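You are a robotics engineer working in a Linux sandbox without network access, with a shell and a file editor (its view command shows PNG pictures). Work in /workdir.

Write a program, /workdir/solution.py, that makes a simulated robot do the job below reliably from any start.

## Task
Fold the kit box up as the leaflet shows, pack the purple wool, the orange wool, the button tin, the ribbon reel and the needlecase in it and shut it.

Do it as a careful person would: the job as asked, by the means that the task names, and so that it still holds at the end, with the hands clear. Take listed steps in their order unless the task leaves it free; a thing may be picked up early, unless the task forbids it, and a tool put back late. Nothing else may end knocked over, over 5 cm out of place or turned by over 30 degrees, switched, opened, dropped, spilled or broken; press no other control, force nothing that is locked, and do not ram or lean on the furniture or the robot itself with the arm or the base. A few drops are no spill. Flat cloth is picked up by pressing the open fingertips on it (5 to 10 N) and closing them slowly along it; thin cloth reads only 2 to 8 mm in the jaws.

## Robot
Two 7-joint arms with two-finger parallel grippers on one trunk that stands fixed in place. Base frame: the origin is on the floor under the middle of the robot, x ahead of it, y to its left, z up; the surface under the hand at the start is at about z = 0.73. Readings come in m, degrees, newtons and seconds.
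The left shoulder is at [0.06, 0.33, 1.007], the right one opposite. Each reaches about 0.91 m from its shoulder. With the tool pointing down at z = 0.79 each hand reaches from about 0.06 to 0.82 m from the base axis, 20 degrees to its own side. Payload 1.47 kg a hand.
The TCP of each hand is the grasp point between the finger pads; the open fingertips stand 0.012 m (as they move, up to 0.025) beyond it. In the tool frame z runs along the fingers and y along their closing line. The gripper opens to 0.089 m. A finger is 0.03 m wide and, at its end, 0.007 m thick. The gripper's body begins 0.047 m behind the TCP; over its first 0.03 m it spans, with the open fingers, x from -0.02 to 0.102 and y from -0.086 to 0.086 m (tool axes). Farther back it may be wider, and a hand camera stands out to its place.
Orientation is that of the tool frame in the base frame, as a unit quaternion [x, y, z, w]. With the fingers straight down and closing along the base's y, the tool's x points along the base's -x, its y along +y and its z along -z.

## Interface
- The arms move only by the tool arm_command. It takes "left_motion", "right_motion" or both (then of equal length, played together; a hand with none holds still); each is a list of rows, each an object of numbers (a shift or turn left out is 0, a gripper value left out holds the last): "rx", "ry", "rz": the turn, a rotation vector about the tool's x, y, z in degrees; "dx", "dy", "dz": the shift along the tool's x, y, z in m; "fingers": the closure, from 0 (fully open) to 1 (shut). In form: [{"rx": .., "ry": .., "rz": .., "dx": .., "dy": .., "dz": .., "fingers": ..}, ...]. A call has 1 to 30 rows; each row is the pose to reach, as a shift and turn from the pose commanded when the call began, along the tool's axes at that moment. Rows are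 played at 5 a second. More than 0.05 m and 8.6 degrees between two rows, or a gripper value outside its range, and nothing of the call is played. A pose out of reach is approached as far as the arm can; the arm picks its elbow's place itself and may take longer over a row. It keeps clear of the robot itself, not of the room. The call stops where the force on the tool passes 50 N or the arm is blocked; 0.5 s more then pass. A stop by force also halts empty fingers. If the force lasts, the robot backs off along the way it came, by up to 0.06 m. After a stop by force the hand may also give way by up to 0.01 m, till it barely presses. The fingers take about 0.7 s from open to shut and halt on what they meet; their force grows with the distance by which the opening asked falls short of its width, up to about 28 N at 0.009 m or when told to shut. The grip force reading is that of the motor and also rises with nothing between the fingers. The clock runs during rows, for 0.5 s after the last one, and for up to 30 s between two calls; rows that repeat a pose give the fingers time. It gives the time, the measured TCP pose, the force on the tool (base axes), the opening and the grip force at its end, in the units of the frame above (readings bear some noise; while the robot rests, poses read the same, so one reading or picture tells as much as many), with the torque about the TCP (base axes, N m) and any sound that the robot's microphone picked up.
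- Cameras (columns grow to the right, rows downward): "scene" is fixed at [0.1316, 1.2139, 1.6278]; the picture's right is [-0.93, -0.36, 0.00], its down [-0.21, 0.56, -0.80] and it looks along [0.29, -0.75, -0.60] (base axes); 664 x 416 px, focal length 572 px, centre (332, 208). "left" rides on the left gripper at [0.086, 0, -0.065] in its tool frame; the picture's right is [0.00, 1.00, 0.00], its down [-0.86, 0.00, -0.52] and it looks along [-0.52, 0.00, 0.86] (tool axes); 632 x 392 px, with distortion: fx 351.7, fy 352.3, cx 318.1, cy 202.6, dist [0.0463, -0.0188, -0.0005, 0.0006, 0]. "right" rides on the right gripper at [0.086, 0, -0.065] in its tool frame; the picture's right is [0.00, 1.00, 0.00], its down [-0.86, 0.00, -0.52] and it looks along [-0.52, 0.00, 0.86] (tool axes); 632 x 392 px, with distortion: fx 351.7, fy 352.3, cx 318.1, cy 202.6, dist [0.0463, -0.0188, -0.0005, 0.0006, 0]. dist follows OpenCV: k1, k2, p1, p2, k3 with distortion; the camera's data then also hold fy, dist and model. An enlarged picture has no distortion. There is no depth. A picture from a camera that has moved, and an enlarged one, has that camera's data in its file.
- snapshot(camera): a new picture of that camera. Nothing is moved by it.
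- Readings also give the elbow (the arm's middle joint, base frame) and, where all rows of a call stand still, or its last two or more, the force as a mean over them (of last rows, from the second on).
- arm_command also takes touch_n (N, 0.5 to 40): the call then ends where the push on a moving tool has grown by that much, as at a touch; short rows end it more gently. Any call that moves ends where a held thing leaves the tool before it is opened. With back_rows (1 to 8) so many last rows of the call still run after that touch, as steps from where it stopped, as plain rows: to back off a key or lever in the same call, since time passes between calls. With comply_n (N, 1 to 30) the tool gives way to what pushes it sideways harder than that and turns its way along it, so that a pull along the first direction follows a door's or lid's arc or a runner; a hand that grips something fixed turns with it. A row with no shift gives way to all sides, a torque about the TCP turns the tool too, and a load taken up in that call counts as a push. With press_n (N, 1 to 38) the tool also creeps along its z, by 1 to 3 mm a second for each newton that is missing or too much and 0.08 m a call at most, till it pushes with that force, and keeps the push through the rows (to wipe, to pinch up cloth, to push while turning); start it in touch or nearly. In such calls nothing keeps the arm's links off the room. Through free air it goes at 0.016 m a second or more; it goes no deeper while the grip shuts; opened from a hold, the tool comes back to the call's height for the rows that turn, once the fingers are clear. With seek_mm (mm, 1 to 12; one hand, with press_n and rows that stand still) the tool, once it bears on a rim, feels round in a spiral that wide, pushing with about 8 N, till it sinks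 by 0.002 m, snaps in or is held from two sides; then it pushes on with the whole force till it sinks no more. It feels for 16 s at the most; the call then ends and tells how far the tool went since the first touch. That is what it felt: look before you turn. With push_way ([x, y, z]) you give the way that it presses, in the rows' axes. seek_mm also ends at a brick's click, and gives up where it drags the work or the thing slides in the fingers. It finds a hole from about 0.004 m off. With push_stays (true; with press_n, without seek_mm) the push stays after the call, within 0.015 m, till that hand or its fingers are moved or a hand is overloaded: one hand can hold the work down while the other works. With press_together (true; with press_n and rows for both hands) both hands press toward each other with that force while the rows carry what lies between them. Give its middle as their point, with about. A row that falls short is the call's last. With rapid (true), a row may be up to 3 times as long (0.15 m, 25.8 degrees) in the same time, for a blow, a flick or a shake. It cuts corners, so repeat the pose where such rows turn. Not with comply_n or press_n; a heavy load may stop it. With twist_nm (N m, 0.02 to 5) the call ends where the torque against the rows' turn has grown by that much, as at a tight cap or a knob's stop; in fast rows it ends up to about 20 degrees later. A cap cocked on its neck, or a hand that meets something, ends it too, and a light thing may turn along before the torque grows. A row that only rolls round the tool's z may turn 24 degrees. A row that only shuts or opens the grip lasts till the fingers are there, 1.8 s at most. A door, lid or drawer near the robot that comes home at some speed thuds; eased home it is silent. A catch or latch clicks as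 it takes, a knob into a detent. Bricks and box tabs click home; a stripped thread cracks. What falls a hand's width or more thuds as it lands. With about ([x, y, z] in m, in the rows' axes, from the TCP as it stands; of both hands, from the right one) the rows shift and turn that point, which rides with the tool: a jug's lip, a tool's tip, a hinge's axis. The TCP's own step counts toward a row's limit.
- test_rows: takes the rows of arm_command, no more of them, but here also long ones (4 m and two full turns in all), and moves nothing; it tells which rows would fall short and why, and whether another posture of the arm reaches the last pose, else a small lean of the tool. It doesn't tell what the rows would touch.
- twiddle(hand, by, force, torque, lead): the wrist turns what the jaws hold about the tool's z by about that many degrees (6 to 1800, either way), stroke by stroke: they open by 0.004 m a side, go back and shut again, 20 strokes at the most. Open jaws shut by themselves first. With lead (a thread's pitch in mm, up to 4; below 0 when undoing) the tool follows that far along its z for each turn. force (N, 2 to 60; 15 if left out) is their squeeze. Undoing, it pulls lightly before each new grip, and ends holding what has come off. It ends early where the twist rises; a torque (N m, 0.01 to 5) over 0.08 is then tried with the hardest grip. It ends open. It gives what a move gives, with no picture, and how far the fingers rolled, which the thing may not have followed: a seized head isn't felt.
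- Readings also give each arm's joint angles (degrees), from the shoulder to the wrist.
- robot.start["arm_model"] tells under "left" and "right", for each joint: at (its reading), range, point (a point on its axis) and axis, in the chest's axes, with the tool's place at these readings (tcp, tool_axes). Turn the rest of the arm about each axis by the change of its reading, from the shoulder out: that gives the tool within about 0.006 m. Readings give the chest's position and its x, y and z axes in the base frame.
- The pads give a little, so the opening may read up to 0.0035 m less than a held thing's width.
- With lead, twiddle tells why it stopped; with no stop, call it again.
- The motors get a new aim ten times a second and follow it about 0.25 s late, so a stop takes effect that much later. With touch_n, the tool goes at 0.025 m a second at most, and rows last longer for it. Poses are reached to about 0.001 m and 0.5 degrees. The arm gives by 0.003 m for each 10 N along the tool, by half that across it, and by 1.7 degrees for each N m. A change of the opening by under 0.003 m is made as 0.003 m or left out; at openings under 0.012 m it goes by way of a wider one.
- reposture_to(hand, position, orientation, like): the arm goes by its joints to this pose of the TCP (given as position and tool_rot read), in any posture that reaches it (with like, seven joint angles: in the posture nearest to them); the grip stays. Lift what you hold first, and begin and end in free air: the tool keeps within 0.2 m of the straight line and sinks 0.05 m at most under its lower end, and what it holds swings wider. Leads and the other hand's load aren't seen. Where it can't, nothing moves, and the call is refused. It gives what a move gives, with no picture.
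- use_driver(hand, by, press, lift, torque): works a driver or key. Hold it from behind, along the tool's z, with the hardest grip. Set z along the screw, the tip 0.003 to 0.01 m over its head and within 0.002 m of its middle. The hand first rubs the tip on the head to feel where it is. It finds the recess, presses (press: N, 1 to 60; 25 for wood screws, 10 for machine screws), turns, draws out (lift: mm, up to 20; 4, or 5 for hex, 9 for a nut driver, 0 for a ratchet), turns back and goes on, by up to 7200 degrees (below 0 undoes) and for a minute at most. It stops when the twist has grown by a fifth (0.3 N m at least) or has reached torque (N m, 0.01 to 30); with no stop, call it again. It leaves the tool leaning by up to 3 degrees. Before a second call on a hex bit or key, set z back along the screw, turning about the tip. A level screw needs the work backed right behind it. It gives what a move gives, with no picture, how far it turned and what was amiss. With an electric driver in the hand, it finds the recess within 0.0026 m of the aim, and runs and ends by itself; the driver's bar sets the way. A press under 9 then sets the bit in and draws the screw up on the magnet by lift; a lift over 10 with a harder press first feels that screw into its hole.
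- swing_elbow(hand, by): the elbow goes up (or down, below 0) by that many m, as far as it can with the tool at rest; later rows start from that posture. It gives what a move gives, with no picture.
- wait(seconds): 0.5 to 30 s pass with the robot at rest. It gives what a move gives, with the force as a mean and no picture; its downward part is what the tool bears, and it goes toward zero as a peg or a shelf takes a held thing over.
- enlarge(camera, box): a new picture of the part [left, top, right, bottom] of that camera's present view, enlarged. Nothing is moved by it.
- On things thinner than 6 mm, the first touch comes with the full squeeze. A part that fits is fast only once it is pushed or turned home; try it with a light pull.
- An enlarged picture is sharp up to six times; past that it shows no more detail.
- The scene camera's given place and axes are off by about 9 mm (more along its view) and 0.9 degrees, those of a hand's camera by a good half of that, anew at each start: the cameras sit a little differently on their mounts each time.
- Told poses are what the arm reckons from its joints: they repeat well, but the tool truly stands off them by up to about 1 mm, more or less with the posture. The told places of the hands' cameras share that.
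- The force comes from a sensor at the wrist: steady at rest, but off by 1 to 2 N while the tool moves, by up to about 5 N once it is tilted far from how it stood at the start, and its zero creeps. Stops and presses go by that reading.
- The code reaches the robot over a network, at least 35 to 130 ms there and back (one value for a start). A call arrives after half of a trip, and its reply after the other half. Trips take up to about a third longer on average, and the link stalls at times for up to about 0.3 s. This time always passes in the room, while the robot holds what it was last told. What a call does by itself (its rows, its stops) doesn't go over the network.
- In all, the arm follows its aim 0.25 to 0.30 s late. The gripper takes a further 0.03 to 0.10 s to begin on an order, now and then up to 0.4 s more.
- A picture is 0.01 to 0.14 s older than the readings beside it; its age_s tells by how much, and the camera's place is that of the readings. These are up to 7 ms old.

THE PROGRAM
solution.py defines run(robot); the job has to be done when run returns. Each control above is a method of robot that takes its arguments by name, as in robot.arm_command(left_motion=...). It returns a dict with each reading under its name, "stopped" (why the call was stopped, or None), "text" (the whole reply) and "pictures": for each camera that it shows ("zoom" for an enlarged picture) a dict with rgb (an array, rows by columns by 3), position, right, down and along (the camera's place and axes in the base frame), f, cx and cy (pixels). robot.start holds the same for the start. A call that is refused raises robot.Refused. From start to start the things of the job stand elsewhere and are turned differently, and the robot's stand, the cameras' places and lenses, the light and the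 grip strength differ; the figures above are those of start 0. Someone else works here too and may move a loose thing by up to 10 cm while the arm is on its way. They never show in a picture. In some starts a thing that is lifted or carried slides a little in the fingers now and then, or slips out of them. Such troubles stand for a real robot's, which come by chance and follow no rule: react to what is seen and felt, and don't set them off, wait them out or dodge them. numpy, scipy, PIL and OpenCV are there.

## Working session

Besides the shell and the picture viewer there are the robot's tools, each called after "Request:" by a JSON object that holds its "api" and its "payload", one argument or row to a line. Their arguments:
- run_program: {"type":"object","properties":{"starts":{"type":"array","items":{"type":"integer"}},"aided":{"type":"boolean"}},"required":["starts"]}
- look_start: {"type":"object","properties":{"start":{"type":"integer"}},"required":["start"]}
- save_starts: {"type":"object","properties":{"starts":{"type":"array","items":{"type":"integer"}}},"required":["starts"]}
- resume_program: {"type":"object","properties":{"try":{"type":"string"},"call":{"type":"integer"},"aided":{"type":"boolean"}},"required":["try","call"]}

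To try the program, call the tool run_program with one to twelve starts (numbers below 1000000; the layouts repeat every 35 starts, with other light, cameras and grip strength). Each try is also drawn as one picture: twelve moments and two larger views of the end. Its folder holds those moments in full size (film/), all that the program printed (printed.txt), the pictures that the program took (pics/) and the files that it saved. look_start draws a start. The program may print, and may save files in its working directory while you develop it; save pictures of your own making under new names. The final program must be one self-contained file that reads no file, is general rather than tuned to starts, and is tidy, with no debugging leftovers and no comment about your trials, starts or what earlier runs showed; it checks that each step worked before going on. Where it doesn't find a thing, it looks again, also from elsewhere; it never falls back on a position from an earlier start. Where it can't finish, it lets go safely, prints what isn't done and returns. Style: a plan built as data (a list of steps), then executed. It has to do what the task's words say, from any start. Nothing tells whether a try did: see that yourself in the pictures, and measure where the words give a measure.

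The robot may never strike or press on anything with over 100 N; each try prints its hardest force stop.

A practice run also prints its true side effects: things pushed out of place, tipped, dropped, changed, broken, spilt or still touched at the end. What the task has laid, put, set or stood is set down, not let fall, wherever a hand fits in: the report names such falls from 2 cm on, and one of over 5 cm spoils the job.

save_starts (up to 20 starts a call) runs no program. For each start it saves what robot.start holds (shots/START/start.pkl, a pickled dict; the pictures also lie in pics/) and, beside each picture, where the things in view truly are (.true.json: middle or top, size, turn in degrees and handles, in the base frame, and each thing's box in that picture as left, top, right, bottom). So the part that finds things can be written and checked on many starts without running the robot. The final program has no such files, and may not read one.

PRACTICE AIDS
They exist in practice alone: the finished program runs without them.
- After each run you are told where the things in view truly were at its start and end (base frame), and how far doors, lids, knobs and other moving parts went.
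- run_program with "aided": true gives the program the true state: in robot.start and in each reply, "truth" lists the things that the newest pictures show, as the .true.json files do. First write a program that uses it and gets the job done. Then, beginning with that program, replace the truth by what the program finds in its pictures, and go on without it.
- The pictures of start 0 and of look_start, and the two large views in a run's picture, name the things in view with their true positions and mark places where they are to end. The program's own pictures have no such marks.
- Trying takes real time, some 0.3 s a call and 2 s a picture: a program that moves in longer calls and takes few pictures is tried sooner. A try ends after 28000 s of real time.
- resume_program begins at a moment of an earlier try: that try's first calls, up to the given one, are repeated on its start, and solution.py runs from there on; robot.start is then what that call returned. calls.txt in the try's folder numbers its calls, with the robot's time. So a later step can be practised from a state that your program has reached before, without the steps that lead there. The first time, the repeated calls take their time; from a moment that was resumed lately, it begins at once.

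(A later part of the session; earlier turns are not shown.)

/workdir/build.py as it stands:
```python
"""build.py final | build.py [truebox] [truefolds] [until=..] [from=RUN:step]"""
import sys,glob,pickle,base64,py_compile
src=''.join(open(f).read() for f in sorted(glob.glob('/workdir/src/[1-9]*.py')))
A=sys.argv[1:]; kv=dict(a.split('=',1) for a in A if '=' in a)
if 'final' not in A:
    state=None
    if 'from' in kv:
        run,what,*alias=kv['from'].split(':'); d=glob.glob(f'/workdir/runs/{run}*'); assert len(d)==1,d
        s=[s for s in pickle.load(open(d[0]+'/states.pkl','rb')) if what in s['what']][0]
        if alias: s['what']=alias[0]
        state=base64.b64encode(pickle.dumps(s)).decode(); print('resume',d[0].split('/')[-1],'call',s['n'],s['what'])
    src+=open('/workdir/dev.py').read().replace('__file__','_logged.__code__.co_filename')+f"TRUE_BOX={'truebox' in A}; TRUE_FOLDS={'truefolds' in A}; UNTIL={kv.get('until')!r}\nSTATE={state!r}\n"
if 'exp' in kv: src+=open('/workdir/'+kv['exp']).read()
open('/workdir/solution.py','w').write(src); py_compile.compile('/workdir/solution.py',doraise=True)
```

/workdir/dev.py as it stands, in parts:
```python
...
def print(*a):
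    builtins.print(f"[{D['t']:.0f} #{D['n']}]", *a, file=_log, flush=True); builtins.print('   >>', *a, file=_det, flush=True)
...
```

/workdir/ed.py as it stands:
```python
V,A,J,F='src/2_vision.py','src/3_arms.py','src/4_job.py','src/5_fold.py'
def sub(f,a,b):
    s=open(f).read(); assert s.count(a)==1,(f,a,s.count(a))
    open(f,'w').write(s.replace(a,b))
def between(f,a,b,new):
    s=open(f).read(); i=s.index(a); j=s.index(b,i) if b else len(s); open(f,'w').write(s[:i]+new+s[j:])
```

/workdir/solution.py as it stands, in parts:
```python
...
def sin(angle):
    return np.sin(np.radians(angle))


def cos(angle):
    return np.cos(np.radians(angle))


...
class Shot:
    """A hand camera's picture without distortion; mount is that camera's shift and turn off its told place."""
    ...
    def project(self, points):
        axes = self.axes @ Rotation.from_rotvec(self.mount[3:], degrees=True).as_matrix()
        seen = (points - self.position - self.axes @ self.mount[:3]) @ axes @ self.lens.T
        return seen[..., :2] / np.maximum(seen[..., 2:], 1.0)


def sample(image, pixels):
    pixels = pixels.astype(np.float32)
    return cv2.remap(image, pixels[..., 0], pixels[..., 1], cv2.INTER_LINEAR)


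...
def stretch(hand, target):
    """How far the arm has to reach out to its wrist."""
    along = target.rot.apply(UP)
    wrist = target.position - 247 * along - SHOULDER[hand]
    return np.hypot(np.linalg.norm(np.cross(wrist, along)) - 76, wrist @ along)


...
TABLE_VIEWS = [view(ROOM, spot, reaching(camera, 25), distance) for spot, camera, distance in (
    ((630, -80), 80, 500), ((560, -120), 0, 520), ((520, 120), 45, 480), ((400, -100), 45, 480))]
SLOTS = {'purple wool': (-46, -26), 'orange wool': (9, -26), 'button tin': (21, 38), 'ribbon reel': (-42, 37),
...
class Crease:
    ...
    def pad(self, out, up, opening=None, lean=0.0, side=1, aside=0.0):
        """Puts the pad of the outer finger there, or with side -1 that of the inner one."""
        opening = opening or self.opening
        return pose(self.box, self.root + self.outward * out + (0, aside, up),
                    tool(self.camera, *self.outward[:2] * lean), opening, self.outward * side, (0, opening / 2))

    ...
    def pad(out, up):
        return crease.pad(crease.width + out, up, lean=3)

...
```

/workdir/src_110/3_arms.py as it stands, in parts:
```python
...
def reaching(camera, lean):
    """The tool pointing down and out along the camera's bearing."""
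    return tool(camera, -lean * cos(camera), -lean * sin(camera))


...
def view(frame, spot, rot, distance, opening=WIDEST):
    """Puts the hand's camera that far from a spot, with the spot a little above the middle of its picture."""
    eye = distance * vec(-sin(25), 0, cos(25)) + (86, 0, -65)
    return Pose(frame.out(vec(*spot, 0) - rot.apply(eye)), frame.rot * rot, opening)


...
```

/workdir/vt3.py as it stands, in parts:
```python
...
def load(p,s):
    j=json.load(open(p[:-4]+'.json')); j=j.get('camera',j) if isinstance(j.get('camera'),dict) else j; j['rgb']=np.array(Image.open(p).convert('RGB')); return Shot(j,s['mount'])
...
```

View /workdir/pics/fin.png

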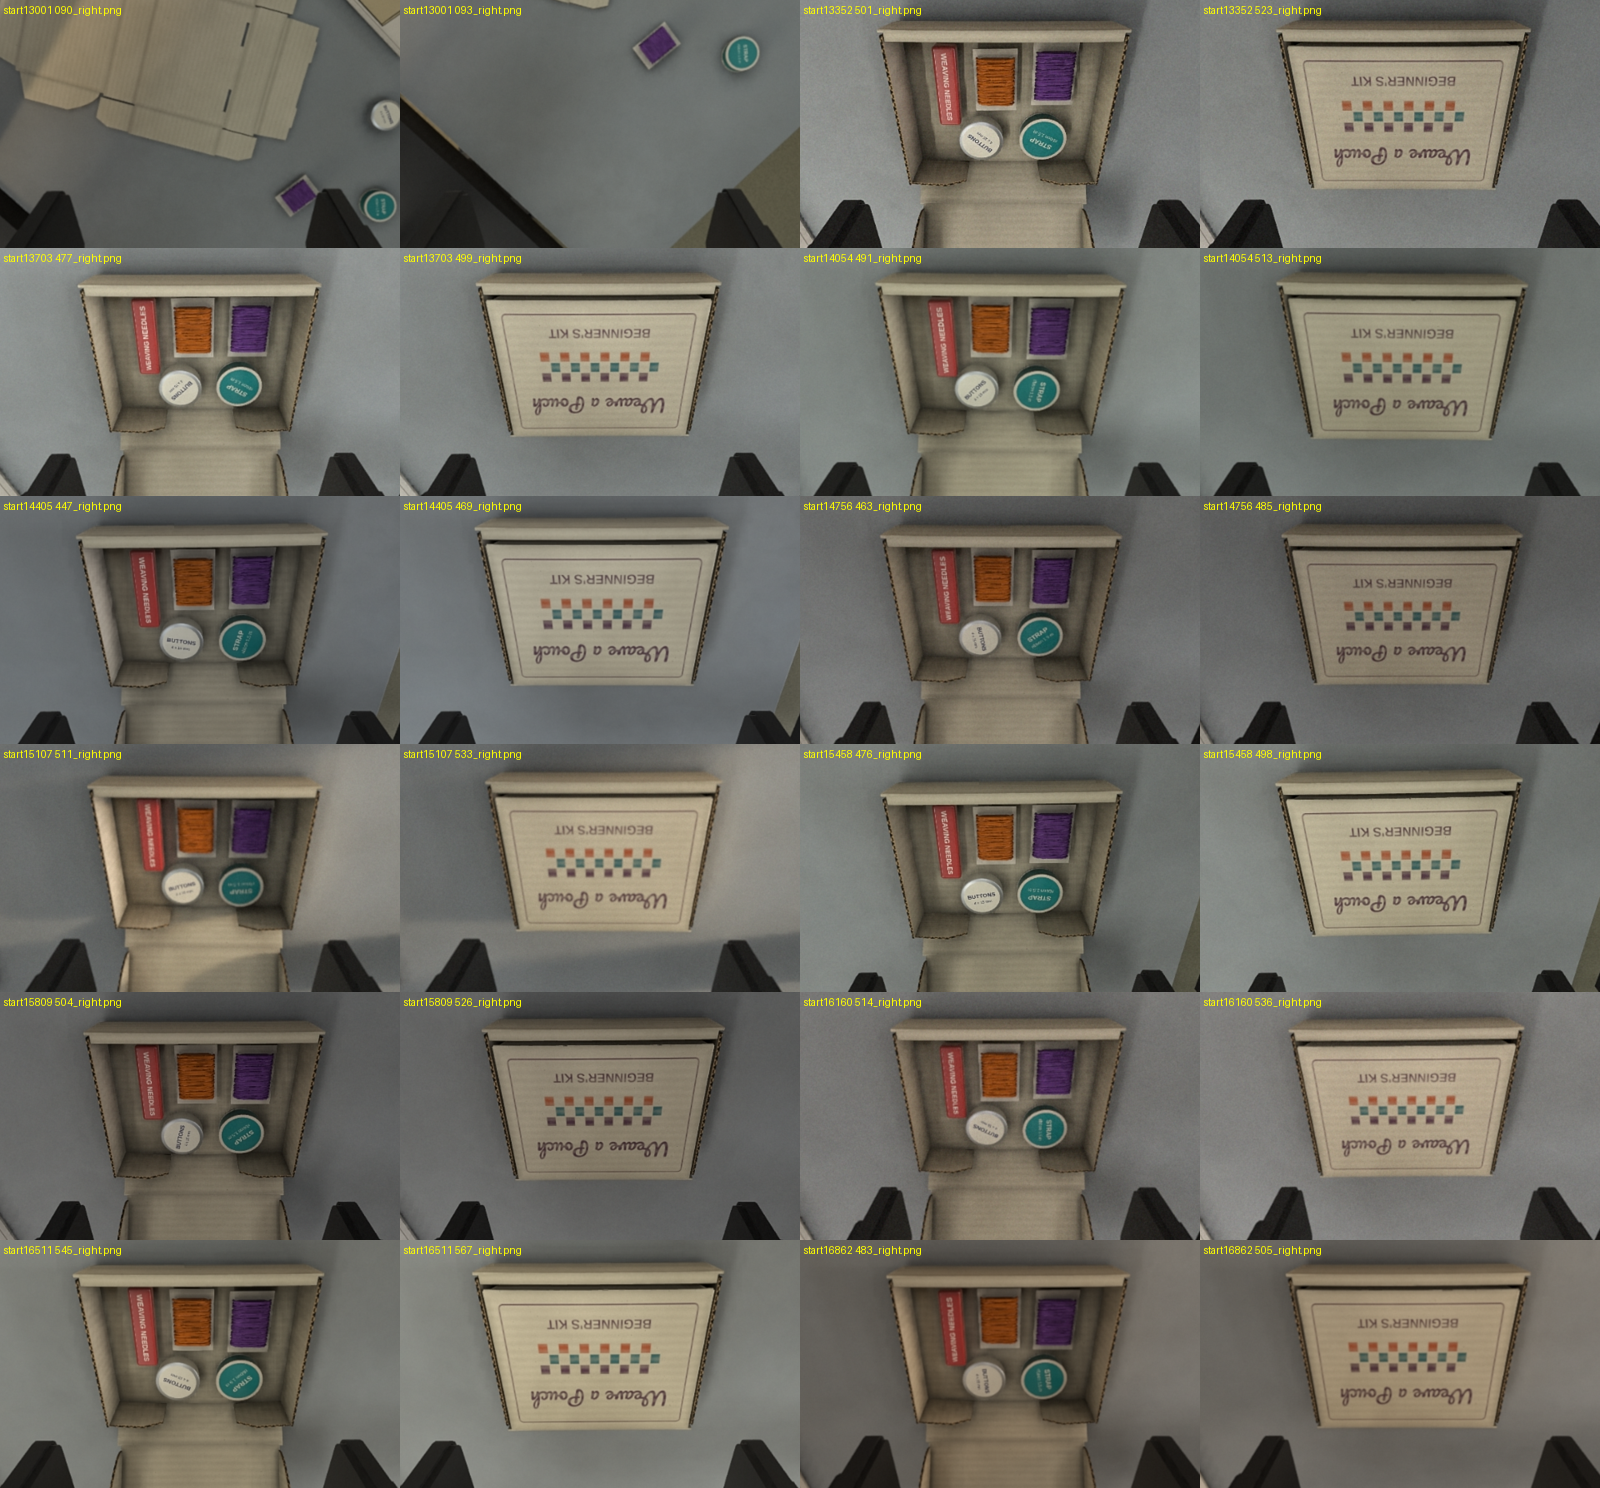

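```bash
cd /workdir && python3 -c "
from PIL import Image
ims=[Image.open(f'runs/119_start13001/pics/{n}_right.png') for n in ('026','030','032','035')]
w,h=ims[0].size
o=Image.new('RGB',(2*w,2*h))
for i,m in enumerate(ims): o.paste(m,((i%2)*w,(i//2)*h))
o.save('pics/t3.png')"; sed -n 900,1350p solution.py
```

```text
def cage(hand, frames, notch):
    """The poses by which a fingertip enters a notch and goes with it, pressing lightly and leaning as suits the arm."""
    def way(first, last, lean):
        rots = [reaching(camera, lean) for camera in np.linspace(first, last, len(frames))]
        return [peg(frames[0], notch, rots[0], lean, 8)] + [
            peg(frame, notch, rot, lean, -1.5) for frame, rot in zip(frames, rots)]

    def strain(way):
        stretches = [stretch(hand, target) for target in way]
        return max(0.0, max(stretches) - EASY_STRETCH + 15) + max(0.0, 330 - min(stretches))

    outward = bearing(frames[0].out((*notch[0], 0)) - SHOULDER[hand])
    choices = [(outward, outward, 35), (outward, outward, 48)] if hand == 'right' else [
        (-90, -90, 35), (-60, -75, 35), (-115, -90, 35), (-30, -60, 35), (-140, -90, 35), (0, -45, 35)]
    return min((way(*choice) for choice in choices), key=strain)


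def slide_blank(job):
    """Slides the blank to the work place between two fingertips, set into opposite notches of its edge."""
    arms, frames, side, ways = job.arms, list(slide(job.box, WORK)), 1 if wrap(job.box.yaw) > -20 else -1, {}
    for hand, notch in NOTCHES.items():
        way = cage(hand, frames, [np.multiply(part, (side, 1)) for part in notch])
        arms.travel(hand, raised(way[0], 9), 100)
        arms.go(hand, raised(way[0], -6), step=3, touch=2)
        level = min(arms.aim[hand].position[2] - way[0].position[2], 1.0)
        ways[hand] = [raised(target, level - 1.5) for target in way]
    arms.move(step=8, dwell=1, **ways)
    arms.move(step=20, **{hand: [raised(way[-1], 8), raised(way[-1], 60)] for hand, way in ways.items()})
    job.box = WORK


def square_blank(job):
    for _ in range(4):
        find_blank(job)
        if job.box.near(WORK, 12, 3):
            return
        slide_blank(job)
    raise Trouble('the blank does not lie square')


def calibrate(job, views):
    """Measures the blank from several sides, and with it how the hands' cameras sit on their mounts."""
    shots = []
    for hand in views:
        job.arms.travel(other(hand), PARKED[other(hand)])
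        for v, camera, lean in views[hand]:
            job.arms.travel(hand, view(ROOM, job.box.out((0, v, 0))[:2], reaching(camera, lean), 330))
            shots.append(job.arms.look(hand))
    job.box, _, agreeing, visible = fit(shots, job.box, {}, mounts=[job.arms.mounts[hand] for hand in views])
    if agreeing < 0.6 * visible:
        find_blank(job)
        raise Trouble('the pictures of the blank disagree')


# ---------------------------------------------------------------- folding

BACK_CREASE, FRONT_EDGE = (76.5, CARD / 2), (-79, 0)
SPRUNG = {'back': 52, 'lid': 50, 'flap': 45}


class Crease:
    """Poses in the plane square to a crease: so far out from it and so far up."""

    def __init__(self, box, name, width, camera, opening, berth=0):
        self.box, self.width, self.camera, self.opening, self.berth = box, width, camera, opening, berth
        self.root, self.outward = (vec(*pair, 0) for pair in PANELS[name][1:3])

    def pad(self, out, up, opening=None, lean=0.0, side=1, aside=0.0):
        """Puts the pad of the outer finger there, or with side -1 that of the inner one."""
        opening = opening or self.opening
        return pose(self.box, self.root + self.outward * out + (0, aside, up),
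                    tool(self.camera, *self.outward[:2] * lean), opening, self.outward * side, (0, opening / 2))

    def behind(self, angle, lean=0.0):
        """The outer pad on the back of the panel as it stands at that angle.  Once the panel is past upright, the pad
        moves along it by the berth that keeps this hand clear of the one that holds the box down."""
        out = 0.75 * self.width
        return self.pad(out * cos(angle) + 1.5 * sin(angle), 1.5 + out * sin(angle) - 1.5 * cos(angle), lean=lean,
                        aside=np.interp(angle, (90, 110), (0, self.berth)))


def catch_edge(arms, hand, crease, sink):
    """Slides a finger over the table till its pad presses on the edge of a flat panel.  Gives how far out and up
    of their reckoned places the edge and the table were felt, or None if the finger has slipped over the edge."""
    def pad(out, up):
        return crease.pad(crease.width + out, up, lean=3)

    outward = crease.box.rot.apply(crease.outward)
    if not arms.go(hand, pad(7, -5), step=3, touch=2):
        raise Trouble('the table is not where it should be')
    table = arms.aim[hand].position[2] - pad(7, 0).position[2]
    # The arm gives upward when it pulls toward its shoulder, and downward when it pushes away from it.
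    level = table - 2.0 - 0.9 * cos(bearing(outward) - bearing(pad(0, 0).position - SHOULDER[hand]))
    arms.go(hand, pad(6, table - sink), pad(-1, table - sink), pad(-1, table - sink), pad(-1.5, level), step=4)
    for _ in range(4):
        arms.press(hand, -outward, 11, 6)
        felt, force = (arms.measured(hand).position - pad(-3, level).position) @ outward, arms.force(hand)
        arms.aim[hand] = pad(felt - 5, level)
        if felt < -5:
            arms.go(hand, pad(felt, 7), pad(7, 7), step=10)
            return None
        if force @ outward > 8 and force[2] < 4:
            break
        level += 0.25 * max(force[2] - 2, 0)
        arms.go(hand, pad(felt - 5, level))
    return felt, level


def lift_edge(job, hand, crease, way):
    """Lifts the edge of a panel by the friction of a finger's pad, along a way of (out, up, lean).  If the edge is
    not felt on the table it may stand up already, and the finger takes the same way under it."""
    job.arms.travel(hand, crease.pad(crease.width + 7, 7, lean=3))
    catches = (catch_edge(job.arms, hand, crease, sink) for sink in (0.5, 1.2, 2.0))
    felt, level = next(filter(None, catches), (0, 3))
    job.arms.go(hand, *(crease.pad(out + felt, up + level, lean=lean) for out, up, lean in way), step=10)


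def arc(crease):
    """The way of a stiff panel's edge, closing in a little to keep the finger pressing on it."""
    closing = 1.5 + 1.5 * crease.outward[0]
    radii = {angle: crease.width - 5 - closing * min(angle / 20, 1) for angle in (2, 4.5, 8, 12, 16, *range(20, 66, 5))}
    return [(radius * cos(angle), radius * sin(angle), min(3 + angle, 10)) for angle, radius in radii.items()]


def bend_over(job, hand, crease, angle, lean=0.0, force=None):
    """Bends a lifted panel over so far that it springs back to where it belongs."""
    arms = job.arms
    arms.go(hand, *(crease.behind(a, lean) for a in np.linspace(90, angle, 9)), step=7, dwell=1)
    if force:
        arms.press(hand, crease.box.rot.apply(DOWN - 0.3 * crease.outward), force, 26)
    arms.go(hand, *(crease.behind(a, lean) for a in np.linspace(angle, 80, 6)[1:]),
            crease.pad(20, 45, lean=lean), crease.pad(20, 85, lean=lean), dwell=1)
    arms.sync(hand)


def raise_side(job, side):
    crease = Crease(job.box, ('side', side), 48.5, 90, 80, berth=28)
    lift_edge(job, 'left', crease, arc(crease))
    bend_over(job, 'left', crease, 160, force=31)
    job.folds.update({('side', side): 90, ('ear', side, 1): -37, ('ear', side, -1): -37})
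    require(job, ('side', side), 75)


def turn_ear(job, side, end):
    """Sweeps an ear inward with the shut fingertips, well past square."""
    def tips(*places):
        return [pose(job.box, (side * u, end * (73.3 + beyond), height), tool(0, side * lean, 30 * end), 0,
                     (0, -end, 0), (0, 7)) for u, beyond, lean, height in places]

    arms, hand = job.arms, other(job.hold.hand)
    arms.travel(hand, *tips((165, 26, 8, 14)))
    arms.go(hand, *tips((135, 38, 8, 14), (100, 42, 8, 14), (77, 34, 8, 14)), step=14)
    arms.go(hand, *tips((58, 15, 2, 14), (53, -3, -3, 14), (53, -28, -8, 14), (62, -37, -8, 14)), step=12, dwell=16)
    arms.go(hand, *tips((50, -25, -8, 14), (50, -3, -3, 14), (50, 22, 0, 14), (50, 22, 0, 85)), step=20)
    job.folds['ear', side, end] = 86
    require(job, ('ear', side, end), 20)


def raise_front(job):
    """Scoops the front wall up by its far edge and pushes it against the ears; it springs back half way."""
    crease = Crease(job.box, 'front', 102, 0, 80)
    lift_edge(job, 'right', crease, [
        (97, 1.5, 8), (97, 3, 14), (97, 4.5, 21), (96.7, 7, 29), (96.5, 10, 37), (95, 18, 45), (90, 28, 45),
        (80, 36, 45), (68, 44, 45), (55, 53, 45), (42, 63, 40), (30, 73, 30)])
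    job.arms.go('right', crease.pad(16, 84, 50, 15), crease.pad(0, 90, 35, 12), step=8, dwell=4)
    job.arms.go('right', crease.pad(20, 92, 30, 12), crease.pad(60, 105, 30, 20), step=12)
    job.folds.update(front=36, top=16, inner=12)
    job.arms.rise('right', 170)
    require(job, 'front', 22)


def astride_front(job, *places):
    """Poses with a finger on either side of the front wall, each given as (v, height, opening)."""
    return [pose(job.box, (0, v, height), tool(0), opening) for v, height, opening in places]


def roll_inner_wall(job):
    """Rolls the inner wall down with one finger while the other backs the front wall, and squeezes the two together.
    The finger first presses close to the wall's top, so that the outer of the two creases there gives first."""
    arms, crease = job.arms, Crease(job.box, 'front', 102, 0, 45)

    def tip(out, up, lean=45, opening=None):
        return crease.pad(out, up, opening, lean, -1)

    def backed(out, up, lean):
        return tip(out, up, lean, (1.5 - out) / cos(lean))

    arms.travel('right', tip(85, 56), 170)
    arms.go('right', tip(42, 58), tip(15, 66), tip(-4, 66), step=12)
    creased = job.folds['top'] > 40
    for target in [backed(-17, 58, 32)] if creased else [tip(-9, 61, 42), tip(-11, 56, 42), tip(-12.5, 51, 42)]:
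        arms.go('right', target, step=2, dwell=1)
    for place in ((-17, 47, 32), (-23, 42, 24), (-25, 36, 16), (-22, 26.5, 8), (-16, 18, 3)):
        arms.go('right', backed(*place), step=4, turn=4, dwell=1)
    job.folds.update(front=52, top=55, inner=52)
    arms.go('right', *astride_front(job, (-64, 20, 30), (-63.5, 3, 31)), step=4, dwell=2)
    for target in astride_front(job, (-65, 3, 22), (-67, 4, 0), *((v, 8, 0) for v in (-70, -73, -75.5, -78, -80.5))):
        arms.go('right', target, step=3, dwell=3)
        if arms.opening('right') < 11:
            return
    raise Trouble('the inner wall has not come up to the front wall')


def seat_tabs(job, *loosening):
    """Lets the squeezed walls go while bearing down, so that the tabs drop into their slots, and presses them home."""
    arms = job.arms
    for target in astride_front(job, *loosening, (-73, 3, 0), (-73, 3, 13)):
        arms.go('right', target, step=3, dwell=3)
    arms.go('right', *astride_front(job, (-73, 3, 30), (-73, 65, 30), (-73, 62, 0)), dwell=2)
    arms.go('right', *astride_front(job, (-73, 56, 0)), step=3)
    arms.press('right', DOWN, 24, 12)
    arms.sync('right')
    arms.go('right', *astride_front(job, (-73, 65, 0), (-73, 65, 30)), dwell=2)


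def lock_front(job):
    """Tabs that rest beside their slots are loosened by lifting the squeezed walls a little and letting them go."""
    arms = job.arms
    roll_inner_wall(job)
    seat_tabs(job)
    for lift in (8, 9, 11):
        if arms.clicks >= 2 or arms.go('right', *astride_front(job, (-73, 5, 30)), step=5, touch=4):
            break
        seat_tabs(job, (-73, 5, 0), (-73, lift, 0), (-73, lift, 13), (-73, lift, 0))
    arms.rise('right', 130)
    if arms.clicks < 2:
        raise Trouble('the tabs have not clicked home')
    job.folds.update({name: 90 for name in ('front', 'top', 'inner', ('side', 1), ('side', -1), ('ear', 1, -1),
                                            ('ear', -1, -1))})


def tipped(box, start, pivot, angle):
    """A pose turned about a line along u through the pivot (v, z), so that what lies behind the pivot rises."""
    turn, centre = Rotation.from_rotvec(box.rot.apply((angle, 0, 0)), degrees=True), box.out((0, *pivot))
    return Pose(centre + turn.apply(start.position - centre), turn * start.rot, start.opening)


def raise_back(job):
    """The right hand tilts the tray so that the left one can take the lid by its end and stand the back wall up."""
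    arms, box, level, begin = job.arms, job.box, job.arms.aim['right'], job.folds.get('back', 0)
    tilts = np.linspace(max(35 - begin, 0), 0, 8)

    def on_lid(angle, tilt=0, opening=0, v=250):
        flat = pose(box, (0, v, CARD / 2), tool(0, 0, 90), opening)
        return tipped(box, tipped(box, flat, BACK_CREASE, angle), FRONT_EDGE, tilt)

    arms.travel('left', on_lid(begin - 3, tilts[0], 70, 345), 230)
    arms.go('right', *(tipped(box, level, FRONT_EDGE, tilt) for tilt in tilts[::-1]), dwell=2)
    arms.go('left', on_lid(begin - 3, tilts[0], 70), dwell=1)
    arms.go('left', on_lid(begin - 3, tilts[0]), dwell=2)
    if not 1 < arms.opening('left') < 6:
        arms.go('left', on_lid(begin, tilts[0], 70), on_lid(begin, tilts[0], 70, 345))
        arms.go('right', *(tipped(box, level, FRONT_EDGE, tilt) for tilt in tilts), dwell=1)
        raise Trouble('the lid is not in the grip')
    arms.move(left=[on_lid(35 - tilt, tilt) for tilt in tilts],
              right=[tipped(box, level, FRONT_EDGE, tilt) for tilt in tilts], dwell=1)
    arms.go('left', *map(on_lid, range(40, 96, 5)), dwell=2)
    arms.go('left', *map(on_lid, range(90, 34, -5)), *[on_lid(35, 0, 70)] * 3, on_lid(35, 0, 70, 345), dwell=1)
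    job.folds['back'] = 35
    require(job, 'back', 15)


def lay_lid_back(job):
    """Presses the sprung lid down on the table, where its wings and flap can be creased."""
    def on_lid(angle):
        return pose(job.box, (0, 76.5 + 150 * cos(angle) - CARD * sin(angle), CARD + 150 * sin(angle)),
                    tool(90, 0, 25), 0, DOWN, (15, 6))

    job.arms.travel('left', on_lid(50), 200)
    job.arms.go('left', *map(on_lid, range(45, -1, -5)), dwell=20)
    job.arms.go('left', *map(on_lid, range(5, 41, 5)))
    job.folds['back'] = 10
    require(job, 'back', -10, 25)


def fold_wing(job, side):
    crease = Crease(job.box, ('wing', side), 41, 90, 80, berth=12)
    lift_edge(job, 'left', crease, arc(crease))
    bend_over(job, 'left', crease, 184)
    job.folds['wing', side] = 90
    require(job, ('wing', side), 78)


def fold_flap(job):
    crease = Crease(job.box, 'flap', 40.3, 0, 80)
    lift_edge(job, 'left', crease, arc(crease))
    bend_over(job, 'left', Crease(job.box, 'flap', 40.3, 0, 30), 118, lean=15)
    job.folds['flap'] = 54
    require(job, 'flap', 30)


def stand_lid_up(job):
    """Takes the lid by a wing and stands it up again; it springs back half way."""
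    def on_wing(angle, opening, back=0):
        rot = tool(-90, 0, 50 - angle)
        point = vec(92, 76.5 + 125 * cos(angle) - 20 * sin(angle), 1.5 + 125 * sin(angle) + 20 * cos(angle))
        return pose(job.box, point - rot.apply(UP * back), rot, opening)

    arms = job.arms
    arms.travel('left', on_wing(0, 36, 150))
    arms.go('left', on_wing(0, 36))
    arms.go('left', on_wing(0, 0), dwell=1)
    if not 1 < arms.opening('left') < 6:
        raise Trouble('the wing is not in the grip')
    arms.go('left', *(on_wing(angle, 0) for angle in (*range(6, 91, 6), 94)), dwell=14)
    arms.go('left', *(on_wing(angle, 0) for angle in range(86, 49, -6)), dwell=1)
    arms.go('left', on_wing(50, 30), on_wing(50, 30), on_wing(50, 30, 120), dwell=1)
    job.folds['back'] = 39
    require(job, 'back', 22)


def shut(job):
    """The left hand pushes the lid over and holds it while the right one tucks its flap in behind the front wall."""
    arms = job.arms
    look_at_box(job)
    box = job.box

    def behind_lid(back, lid, out, lean, opening=0):
        angle = back + lid
        point = (0, 76.5 + 49.1 * cos(back) + out * cos(angle) + 1.5 * sin(angle),
                 1.5 + 49.1 * sin(back) + out * sin(angle) - 1.5 * cos(angle))
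        touching = 7 if angle + lean < 180 else 0 if opening else -7
        return pose(box, point, tool(0, 0, lean), opening, (0, -1, 0), (0, opening / 2 + touching))

    def astride(ajar, opening=80, back=0):
        lean = ajar + np.degrees(np.arcsin((11.7 * cos(ajar) - 2 * sin(ajar)) / opening))
        point = (0, 78.5 + back, 40.4 - min(back / 3, 10))
        return pose(box, point, tool(0, 0, lean), opening, (0, 1, 0), (0, opening / 2))

    def in_front(v, height, lean):
        return pose(box, (0, v, height), tool(-90, 0, -lean), 0, (0, 1, 0), (15, 7))

    def on_flap(ajar, flap, deeper, lean):
        angle = flap - ajar
        return in_front(76.5 - 143.1 * cos(ajar) - 26 * cos(angle) - 1.5 * sin(angle) + deeper,
                        50.6 + 143.1 * sin(ajar) - 26 * sin(angle) + 1.5 * cos(angle), lean)

    if job.folds.get('lid', 0) > 20:
        way = [astride(37, 86, back) for back in (170, 110, 80, 50, 25, 0)]
    else:
        way = [pose(box, (0, v, height), tool(0, 0, 50)) for v, height in ((320, 70), (300, 45))]
        way += [behind_lid(back, 0, 120, 50) for back in range(20, 91, 10)]
        way += [behind_lid(90, *at) for at in ((10, 100, 50), (22, 85, 48), (35, 80, 45), (48, 80, 36))]
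    arms.travel('left', way[0], 230)
    pin(job, 'right', pose(box, (0, -77.5, 52), tool(-90, 0, -20), 0, (0, 1, 0), (9, 0)), 18)
    arms.go('left', *way[1:], step=20, dwell=1)
    if not way[-1].opening:
        arms.go('left', *(behind_lid(90, *at) for at in ((48, 80, 32, 30), (52, 80, 30, 60), (58, 80, 27, 86))),
                dwell=1)
    arms.go('left', astride(30, 86), astride(30), step=6, turn=3, dwell=1)
    job.folds.update(SPRUNG)
    unpin(job, 'right')
    arms.go('right', raised(arms.aim['right'], 3), in_front(-112, 62, 20), in_front(-112, 125, 12),
            on_flap(30, 35, 0, 8))
    arms.move(left=[astride(24)], right=[on_flap(24, 45, 0, 8)], step=6, dwell=1)
    arms.go('right', *(on_flap(24, *at) for at in ((60, 0, 8), (75, 1, 6), (90, 3, 4), (105, 5, 2), (114, 7, 1))),
            step=3, dwell=1)
    arms.move(left=[astride(ajar) for ajar in (20, 16, 12)],
              right=[on_flap(ajar, 90 + ajar, 7, 1) for ajar in (20, 16, 12)], step=2, dwell=1)
    arms.go('right', in_front(-80, 60, 1), in_front(-110, 90, 10), step=8)
    arms.go('left', astride(6), astride(-1), step=4, turn=1.5, dwell=10)
    arms.go('left', astride(4), astride(10, 88), step=4, turn=2, dwell=1)
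    arms.rise('left', 130)
    arms.travel('left', PARKED['left'])
    if not is_shut(job):
        job.folds.update(SPRUNG)
        raise Trouble('the lid has not stayed shut')


def is_shut(job):
    """Whether the lid lies level in a new picture and hides all that is packed."""
    job.folds.update(back=90, lid=90, flap=90)
    with suppress(Trouble):
        shot = look_at_box(job)
        showing = sum(packed(job, name, shot) for name in THINGS)
        return showing < 2 and likeliest_fold(shot, job.box, job.folds, 'lid') >= 80
    return False


def park(job):
    for hand in HANDS:
        job.arms.travel(hand, PARKED[hand])


# ---------------------------------------------------------------- the plan

Step = namedtuple('Step', 'what hold action arguments', defaults=[()])
SIDES = (('right', 1), ('left', -1))
PLAN = [
    Step('find the flat box', None, find_blank),
    Step('measure the blank where it lies', None, calibrate, [FIRST_VIEWS]),
    Step('make room for folding', None, make_room),
    Step('lay the blank square', None, square_blank),
    Step('measure the blank at the work place', None, calibrate, [FULL_VIEWS]),
    *(Step(f'raise the {name} side', BASE_BY_RIGHT, raise_side, [side]) for name, side in SIDES),
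    *(Step(f'turn in the {name} front ear', BASE_BY_LEFT, turn_ear, [side, -1]) for name, side in SIDES),
    Step('raise the front wall', BASE_BY_LEFT, raise_front),
    Step('roll the front wall over and lock it', BASE_BY_LEFT, lock_front),
    *(Step(f'turn in the {name} back ear', FRONT_WALL, turn_ear, [side, 1]) for name, side in SIDES),
    Step('raise the back wall', FRONT_WALL, raise_back),
    Step('lay the lid back', FRONT_WALL, lay_lid_back),
    *(Step(f'fold the {name} wing', LID, fold_wing, [side]) for name, side in SIDES),
    Step('fold the flap', LID, fold_flap),
    Step('stand the lid up again', TRAY, stand_lid_up),
    *(Step(f'pack the {name}', None, pack, [name]) for name in THINGS),
    Step('see that all is packed', None, check_contents),
    Step('shut the lid', None, shut),
    Step('take the hands clear', None, park),
]
ATTEMPTS = 5


def let_go(job):
    """Sets down what is carried and brings both hands up clear of the box, the steadying one last."""
    arms = job.arms
    if job.carried:
        with suppress(Trouble):
            put_back(job)
        job.carried = None
    for hand in HANDS if job.hold and job.hold.hand == 'right' else HANDS[::-1]:
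        with suppress(Trouble):
            if job.hold and hand == job.hold.hand:
                take_hold(job, None)
            arms.sync(hand)
            arms.fingers(hand, min(max(arms.aim[hand].opening, arms.opening(hand) + 10), WIDEST))
            arms.rise(hand, 200)


def carry_out(job, step):
    for _ in range(ATTEMPTS):
        try:
            take_hold(job, step.hold)
            step.action(job, *step.arguments)
            return True
        except Trouble as trouble:
            print(f'{step.what}: {trouble}')
            let_go(job)
    return False


def run(robot):
    job = Job(robot)
    for number, step in enumerate(PLAN):
        if not carry_out(job, step):
            print('Not done:', '; '.join(step.what for step in PLAN[number:]))
            return
    print('The box is folded, packed and shut.')
```

View /workdir/pics/t3.png

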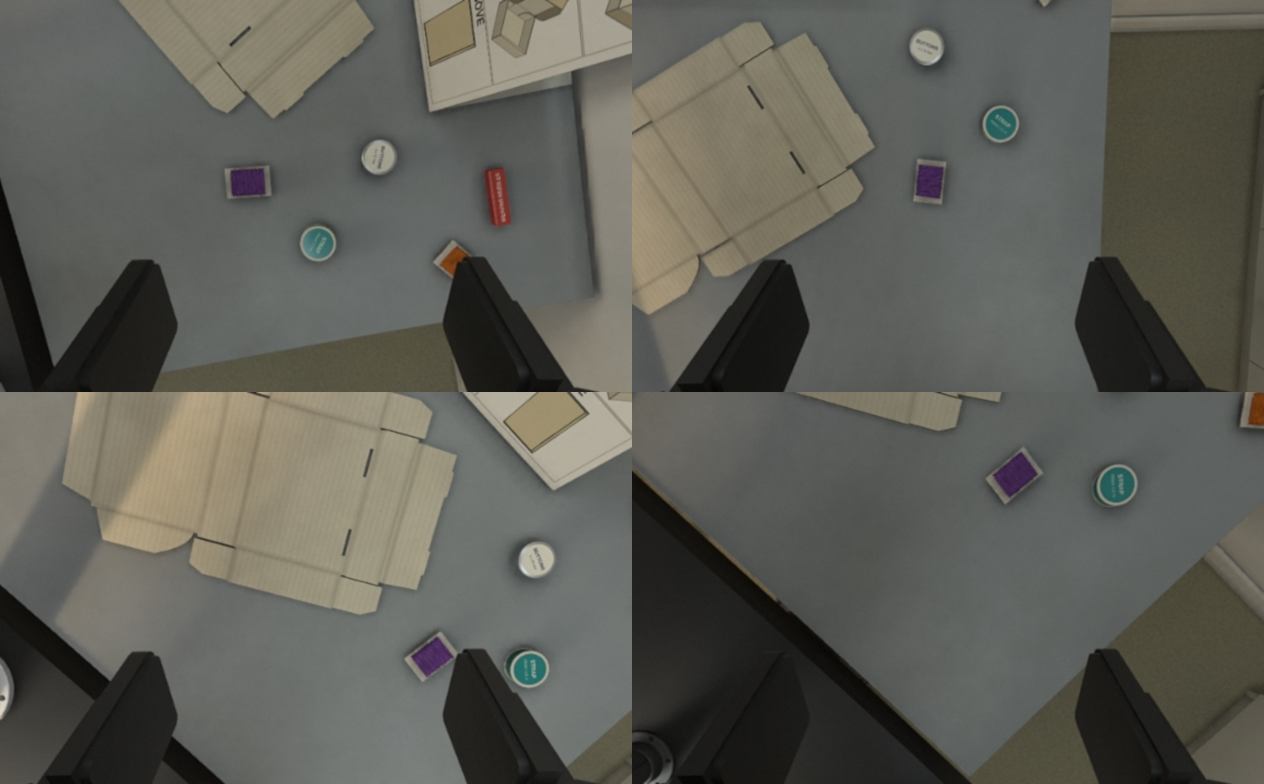

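```bash
cd /workdir && cat > cover.py <<'E'
import sys, json, glob, pickle, numpy as np, cv2
from PIL import Image
import solution as S
from scipy.spatial.transform import Rotation
j=json.load(open('runs/119_start13001/pics/030_right.json'))
rgb=np.array(Image.open('runs/119_start13001/pics/030_right.png').convert('RGB'))
def shot_at(p):
    R=p.rot
    pic=dict(j); pic['rgb']=rgb
    pic['position']=(p.position+R.apply([86,0,-65]))/1000
    pic['right']=R.apply([0,1,0]); pic['down']=R.apply([-0.857,0,-0.515]); pic['along']=R.apply([-0.515,0,0.857])
    return S.Shot(pic,np.zeros(6))
xs=np.arange(250,1021,10); ys=np.arange(-420,421,10)
X,Y=np.meshgrid(xs,ys); P=np.stack([X,Y,0*X+741],-1).reshape(-1,3).astype(float)
def cov(p):
    s=shot_at(p)
    disc=np.array([(r*S.cos(a),r*S.sin(a),0) for r in (45,22) for a in range(0,360,20)])
    px=s.project(P[:,None]+disc)
    m=np.ones(s.lit.shape,np.float32)
    cv2.fillPoly(m,[np.array([(35,392),(130,250),(160,250),(185,320),(165,392)]),np.array([(600,392),(490,248),(455,248),(435,320),(470,392)])],0)
    m[:6]=0;m[-6:]=0;m[:,:6]=0;m[:,-6:]=0
    return (S.sample(m,px)>0.99).all(1).reshape(X.shape)
def show(views,name='pics/cov.png'):
    cs=[cov(v) for v in views]
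    pts=[]
    for f in glob.glob('shots/*/pics/000_scene.true.json'):
        d=json.load(open(f)); d=d['things'] if isinstance(d,dict) and 'things' in d else d
        for t in (d if isinstance(d,list) else [dict(v,name=k) for k,v in d.items()]):
            if t.get('name') in S.THINGS: pts.append(t['middle'][:2])
    tiles=[]
    for c in cs+[sum(cs)]:
        im=np.uint8(np.clip(c*(255 if c.dtype==bool else 64),0,255)); im=cv2.cvtColor(cv2.resize(im,None,fx=4,fy=4,interpolation=cv2.INTER_NEAREST),cv2.COLOR_GRAY2RGB)
        for x,y in pts: cv2.circle(im,(int((x*1000-250)*.4+2),int((y*1000+420)*.4+2)),2,(255,0,0),-1)
        tiles.append(np.pad(im[::-1],((2,2),(2,2),(0,0)),constant_values=128))
    while len(tiles)%4: tiles.append(0*tiles[0])
    Image.fromarray(np.vstack([np.hstack(tiles[i:i+4]) for i in range(0,len(tiles),4)])).save(name)
    pts=np.array(pts); print(len(pts), pts.min(0), pts.max(0))
    for v in views: print(v.position.round(), round(S.stretch('right',v)))
if __name__=='__main__': show(S.TABLE_VIEWS)
E
ls shots | wc -l; ls shots/$(ls shots | head -1) shots/$(ls shots | head -1)/pics; head -c 600 shots/$(ls shots | head -1)/pics/000_scene.true.json; python3 cover.py
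```

```text
35
shots/0:
pics
start.pkl

shots/0/pics:
000_left.json
000_left.png
000_left.true.json
000_right.json
000_right.png
000_right.true.json
000_scene.json
000_scene.png
000_scene.true.json
{"time_s": 0.0, "things": [{"name": "kit box", "centre": [0.49, 0.285, 0.731], "size": [0.193, 0.153, 0.003], "yaw": -51.0, "tilt": 0, "foot_top_z": [0.73, 0.733], "box": [287, 229, 375, 297]}, {"name": "purple wool", "centre": [0.818, -0.112, 0.739], "size": [0.062, 0.042, 0.018], "yaw": 170.0, "tilt": 0, "foot_top_z": [0.73, 0.748], "box": [262, 143, 287, 156]}, {"name": "kit box inside", "top": [0.492, 0.286, 0.733], "size": [0.166, 0.116], "yaw": -51.0}, {"name": "orange wool", "centre": [0.544, 0.045, 0.739], "size": [0.062, 0.042, 0.018], "yaw": -166.0, "tilt": 0, "foot_top_z": [0.73, 0.Traceback (most recent call last):
  File "/workdir/cover.py", line 39, in <module>
    if __name__=='__main__': show(S.TABLE_VIEWS)
                             ~~~~^^^^^^^^^^^^^^^
  File "/workdir/cover.py", line 29, in show
    if t.get('name') in S.THINGS: pts.append(t['middle'][:2])
                                             ~^^^^^^^^^^
KeyError: 'middle'
```

```bash
cd /workdir && sed -i "s/t\['middle'\]/t['centre']/" cover.py && python3 cover.py
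```

```text
175 [ 0.397 -0.264] [0.898 0.123]
[ 621. -130. 1135.] 584
[ 510. -120. 1155.] 478
[ 484.   84. 1115.] 516
[ 364. -136. 1115.] 356
```

View /workdir/pics/cov.png

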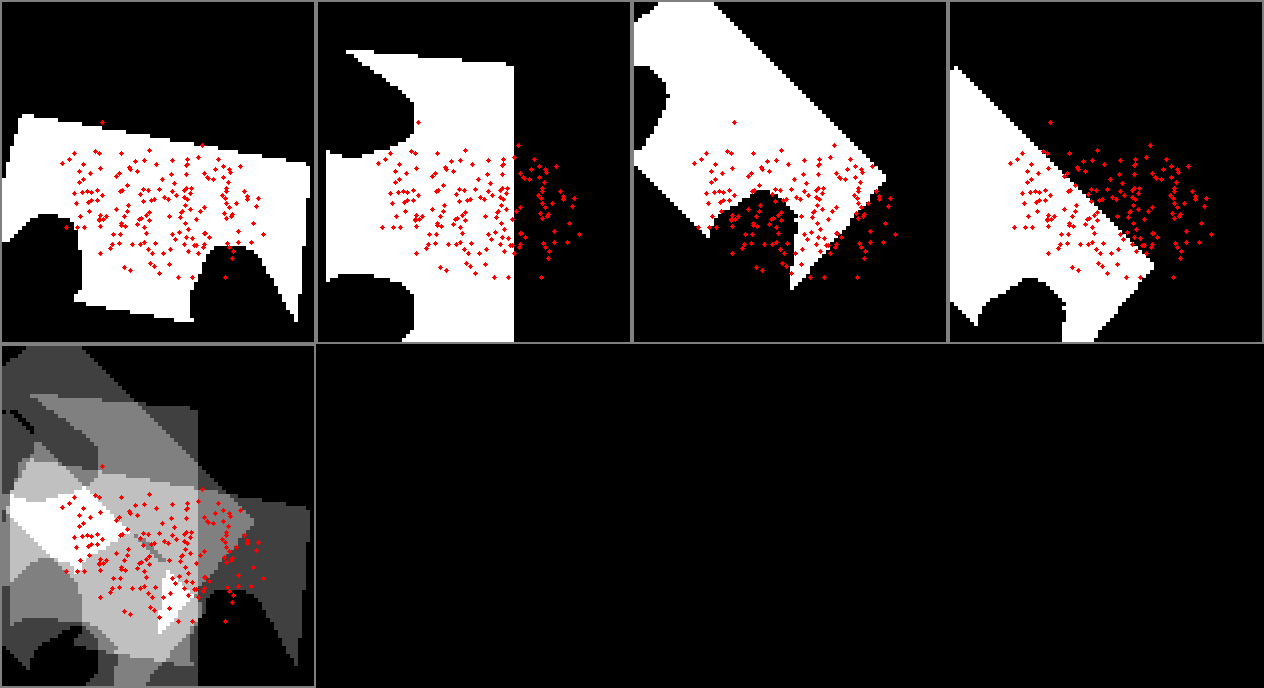

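```bash
cd /workdir && python3 - <<'E'
import cover, solution as S
V=[S.view(S.ROOM, spot, S.reaching(camera, 25), d) for spot,camera,d in (
 ((630,-80),80,500),((740,-200),45,480),((560,-120),0,520),((520,120),45,480),((760,-80),0,480),((400,-100),45,480),((700,-230),0,480))]
cover.show(V)
V=[S.view(S.ROOM, spot, S.reaching(camera, 35), d) for spot,camera,d in (((760,-100),0,480),((740,-200),45,480))]
for v in V: print(v.position.round(), S.stretch('right',v))
E
```

```text
175 [ 0.397 -0.264] [0.898 0.123]
[ 621. -130. 1135.] 584
[ 704. -236. 1115.] 586
[ 510. -120. 1155.] 478
[ 484.   84. 1115.] 516
[ 710.  -80. 1115.] 610
[ 364. -136. 1115.] 356
[ 650. -230. 1115.] 521
[ 643. -100. 1100.] 503.15151558182777
[ 658. -282. 1100.] 505.44255124578484
```

View /workdir/pics/cov.png

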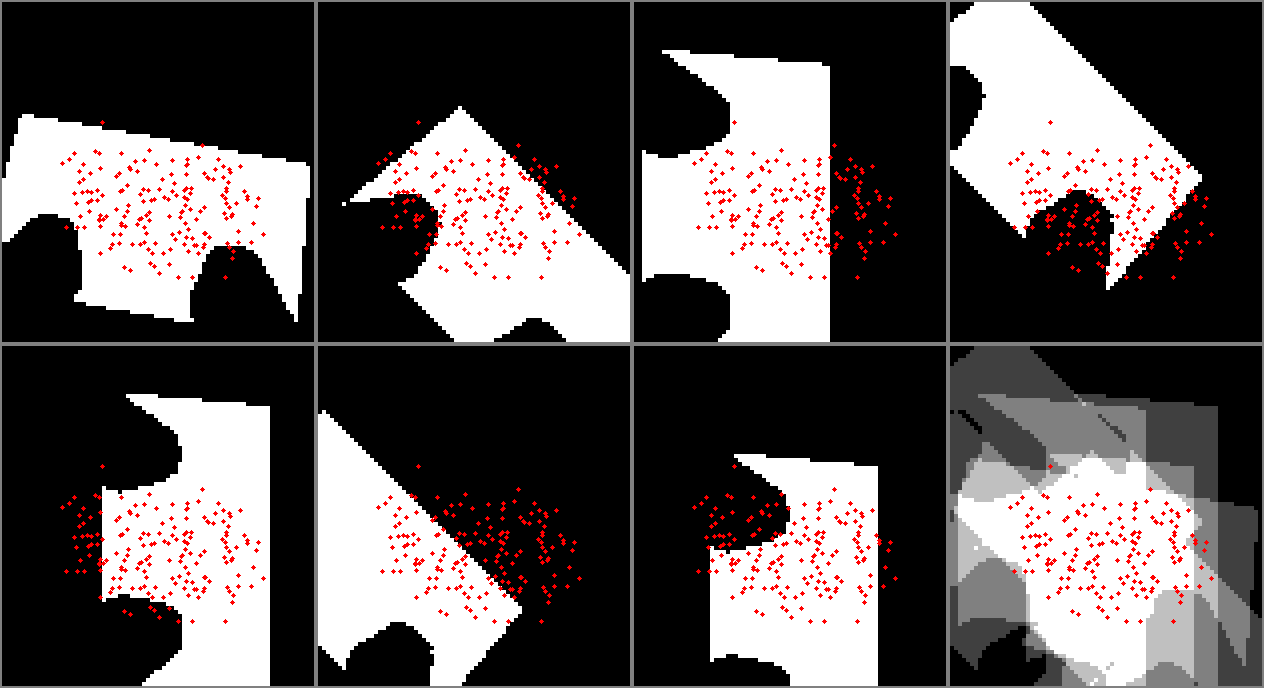

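```bash
cd /workdir && python3 - <<'E'
from ed import *
sub(J,"""    ((630, -80), 80, 500), ((560, -120), 0, 520), ((520, 120), 45, 480), ((400, -100), 45, 480))]""",
"""    ((630, -80), 80, 500), ((740, -200), 45, 480), ((770, -120), 0, 480), ((560, -120), 0, 520),
    ((520, 120), 45, 480), ((400, -100), 45, 480))]""")
E
python3 build.py final && awk 'length>120' solution.py | wc -l && grep -n -A3 '^TABLE_VIEWS' solution.py; python3 -c "
import itertools
L=[16,22,28,29,30,31,32,33,34,0,1,2]
print([17500+350*i+ (l-(17500+350*i))%35 for i,l in enumerate(L)])"
```

```text
0
643:TABLE_VIEWS = [view(ROOM, spot, reaching(camera, 25), distance) for spot, camera, distance in (
644-    ((630, -80), 80, 500), ((740, -200), 45, 480), ((770, -120), 0, 480), ((560, -120), 0, 520),
645-    ((520, 120), 45, 480), ((400, -100), 45, 480))]
646-SLOTS = {'purple wool': (-46, -26), 'orange wool': (9, -26), 'button tin': (21, 38), 'ribbon reel': (-42, 37),
[17516, 17872, 18228, 18579, 18930, 19281, 19632, 19983, 20334, 20650, 21001, 21352]
```

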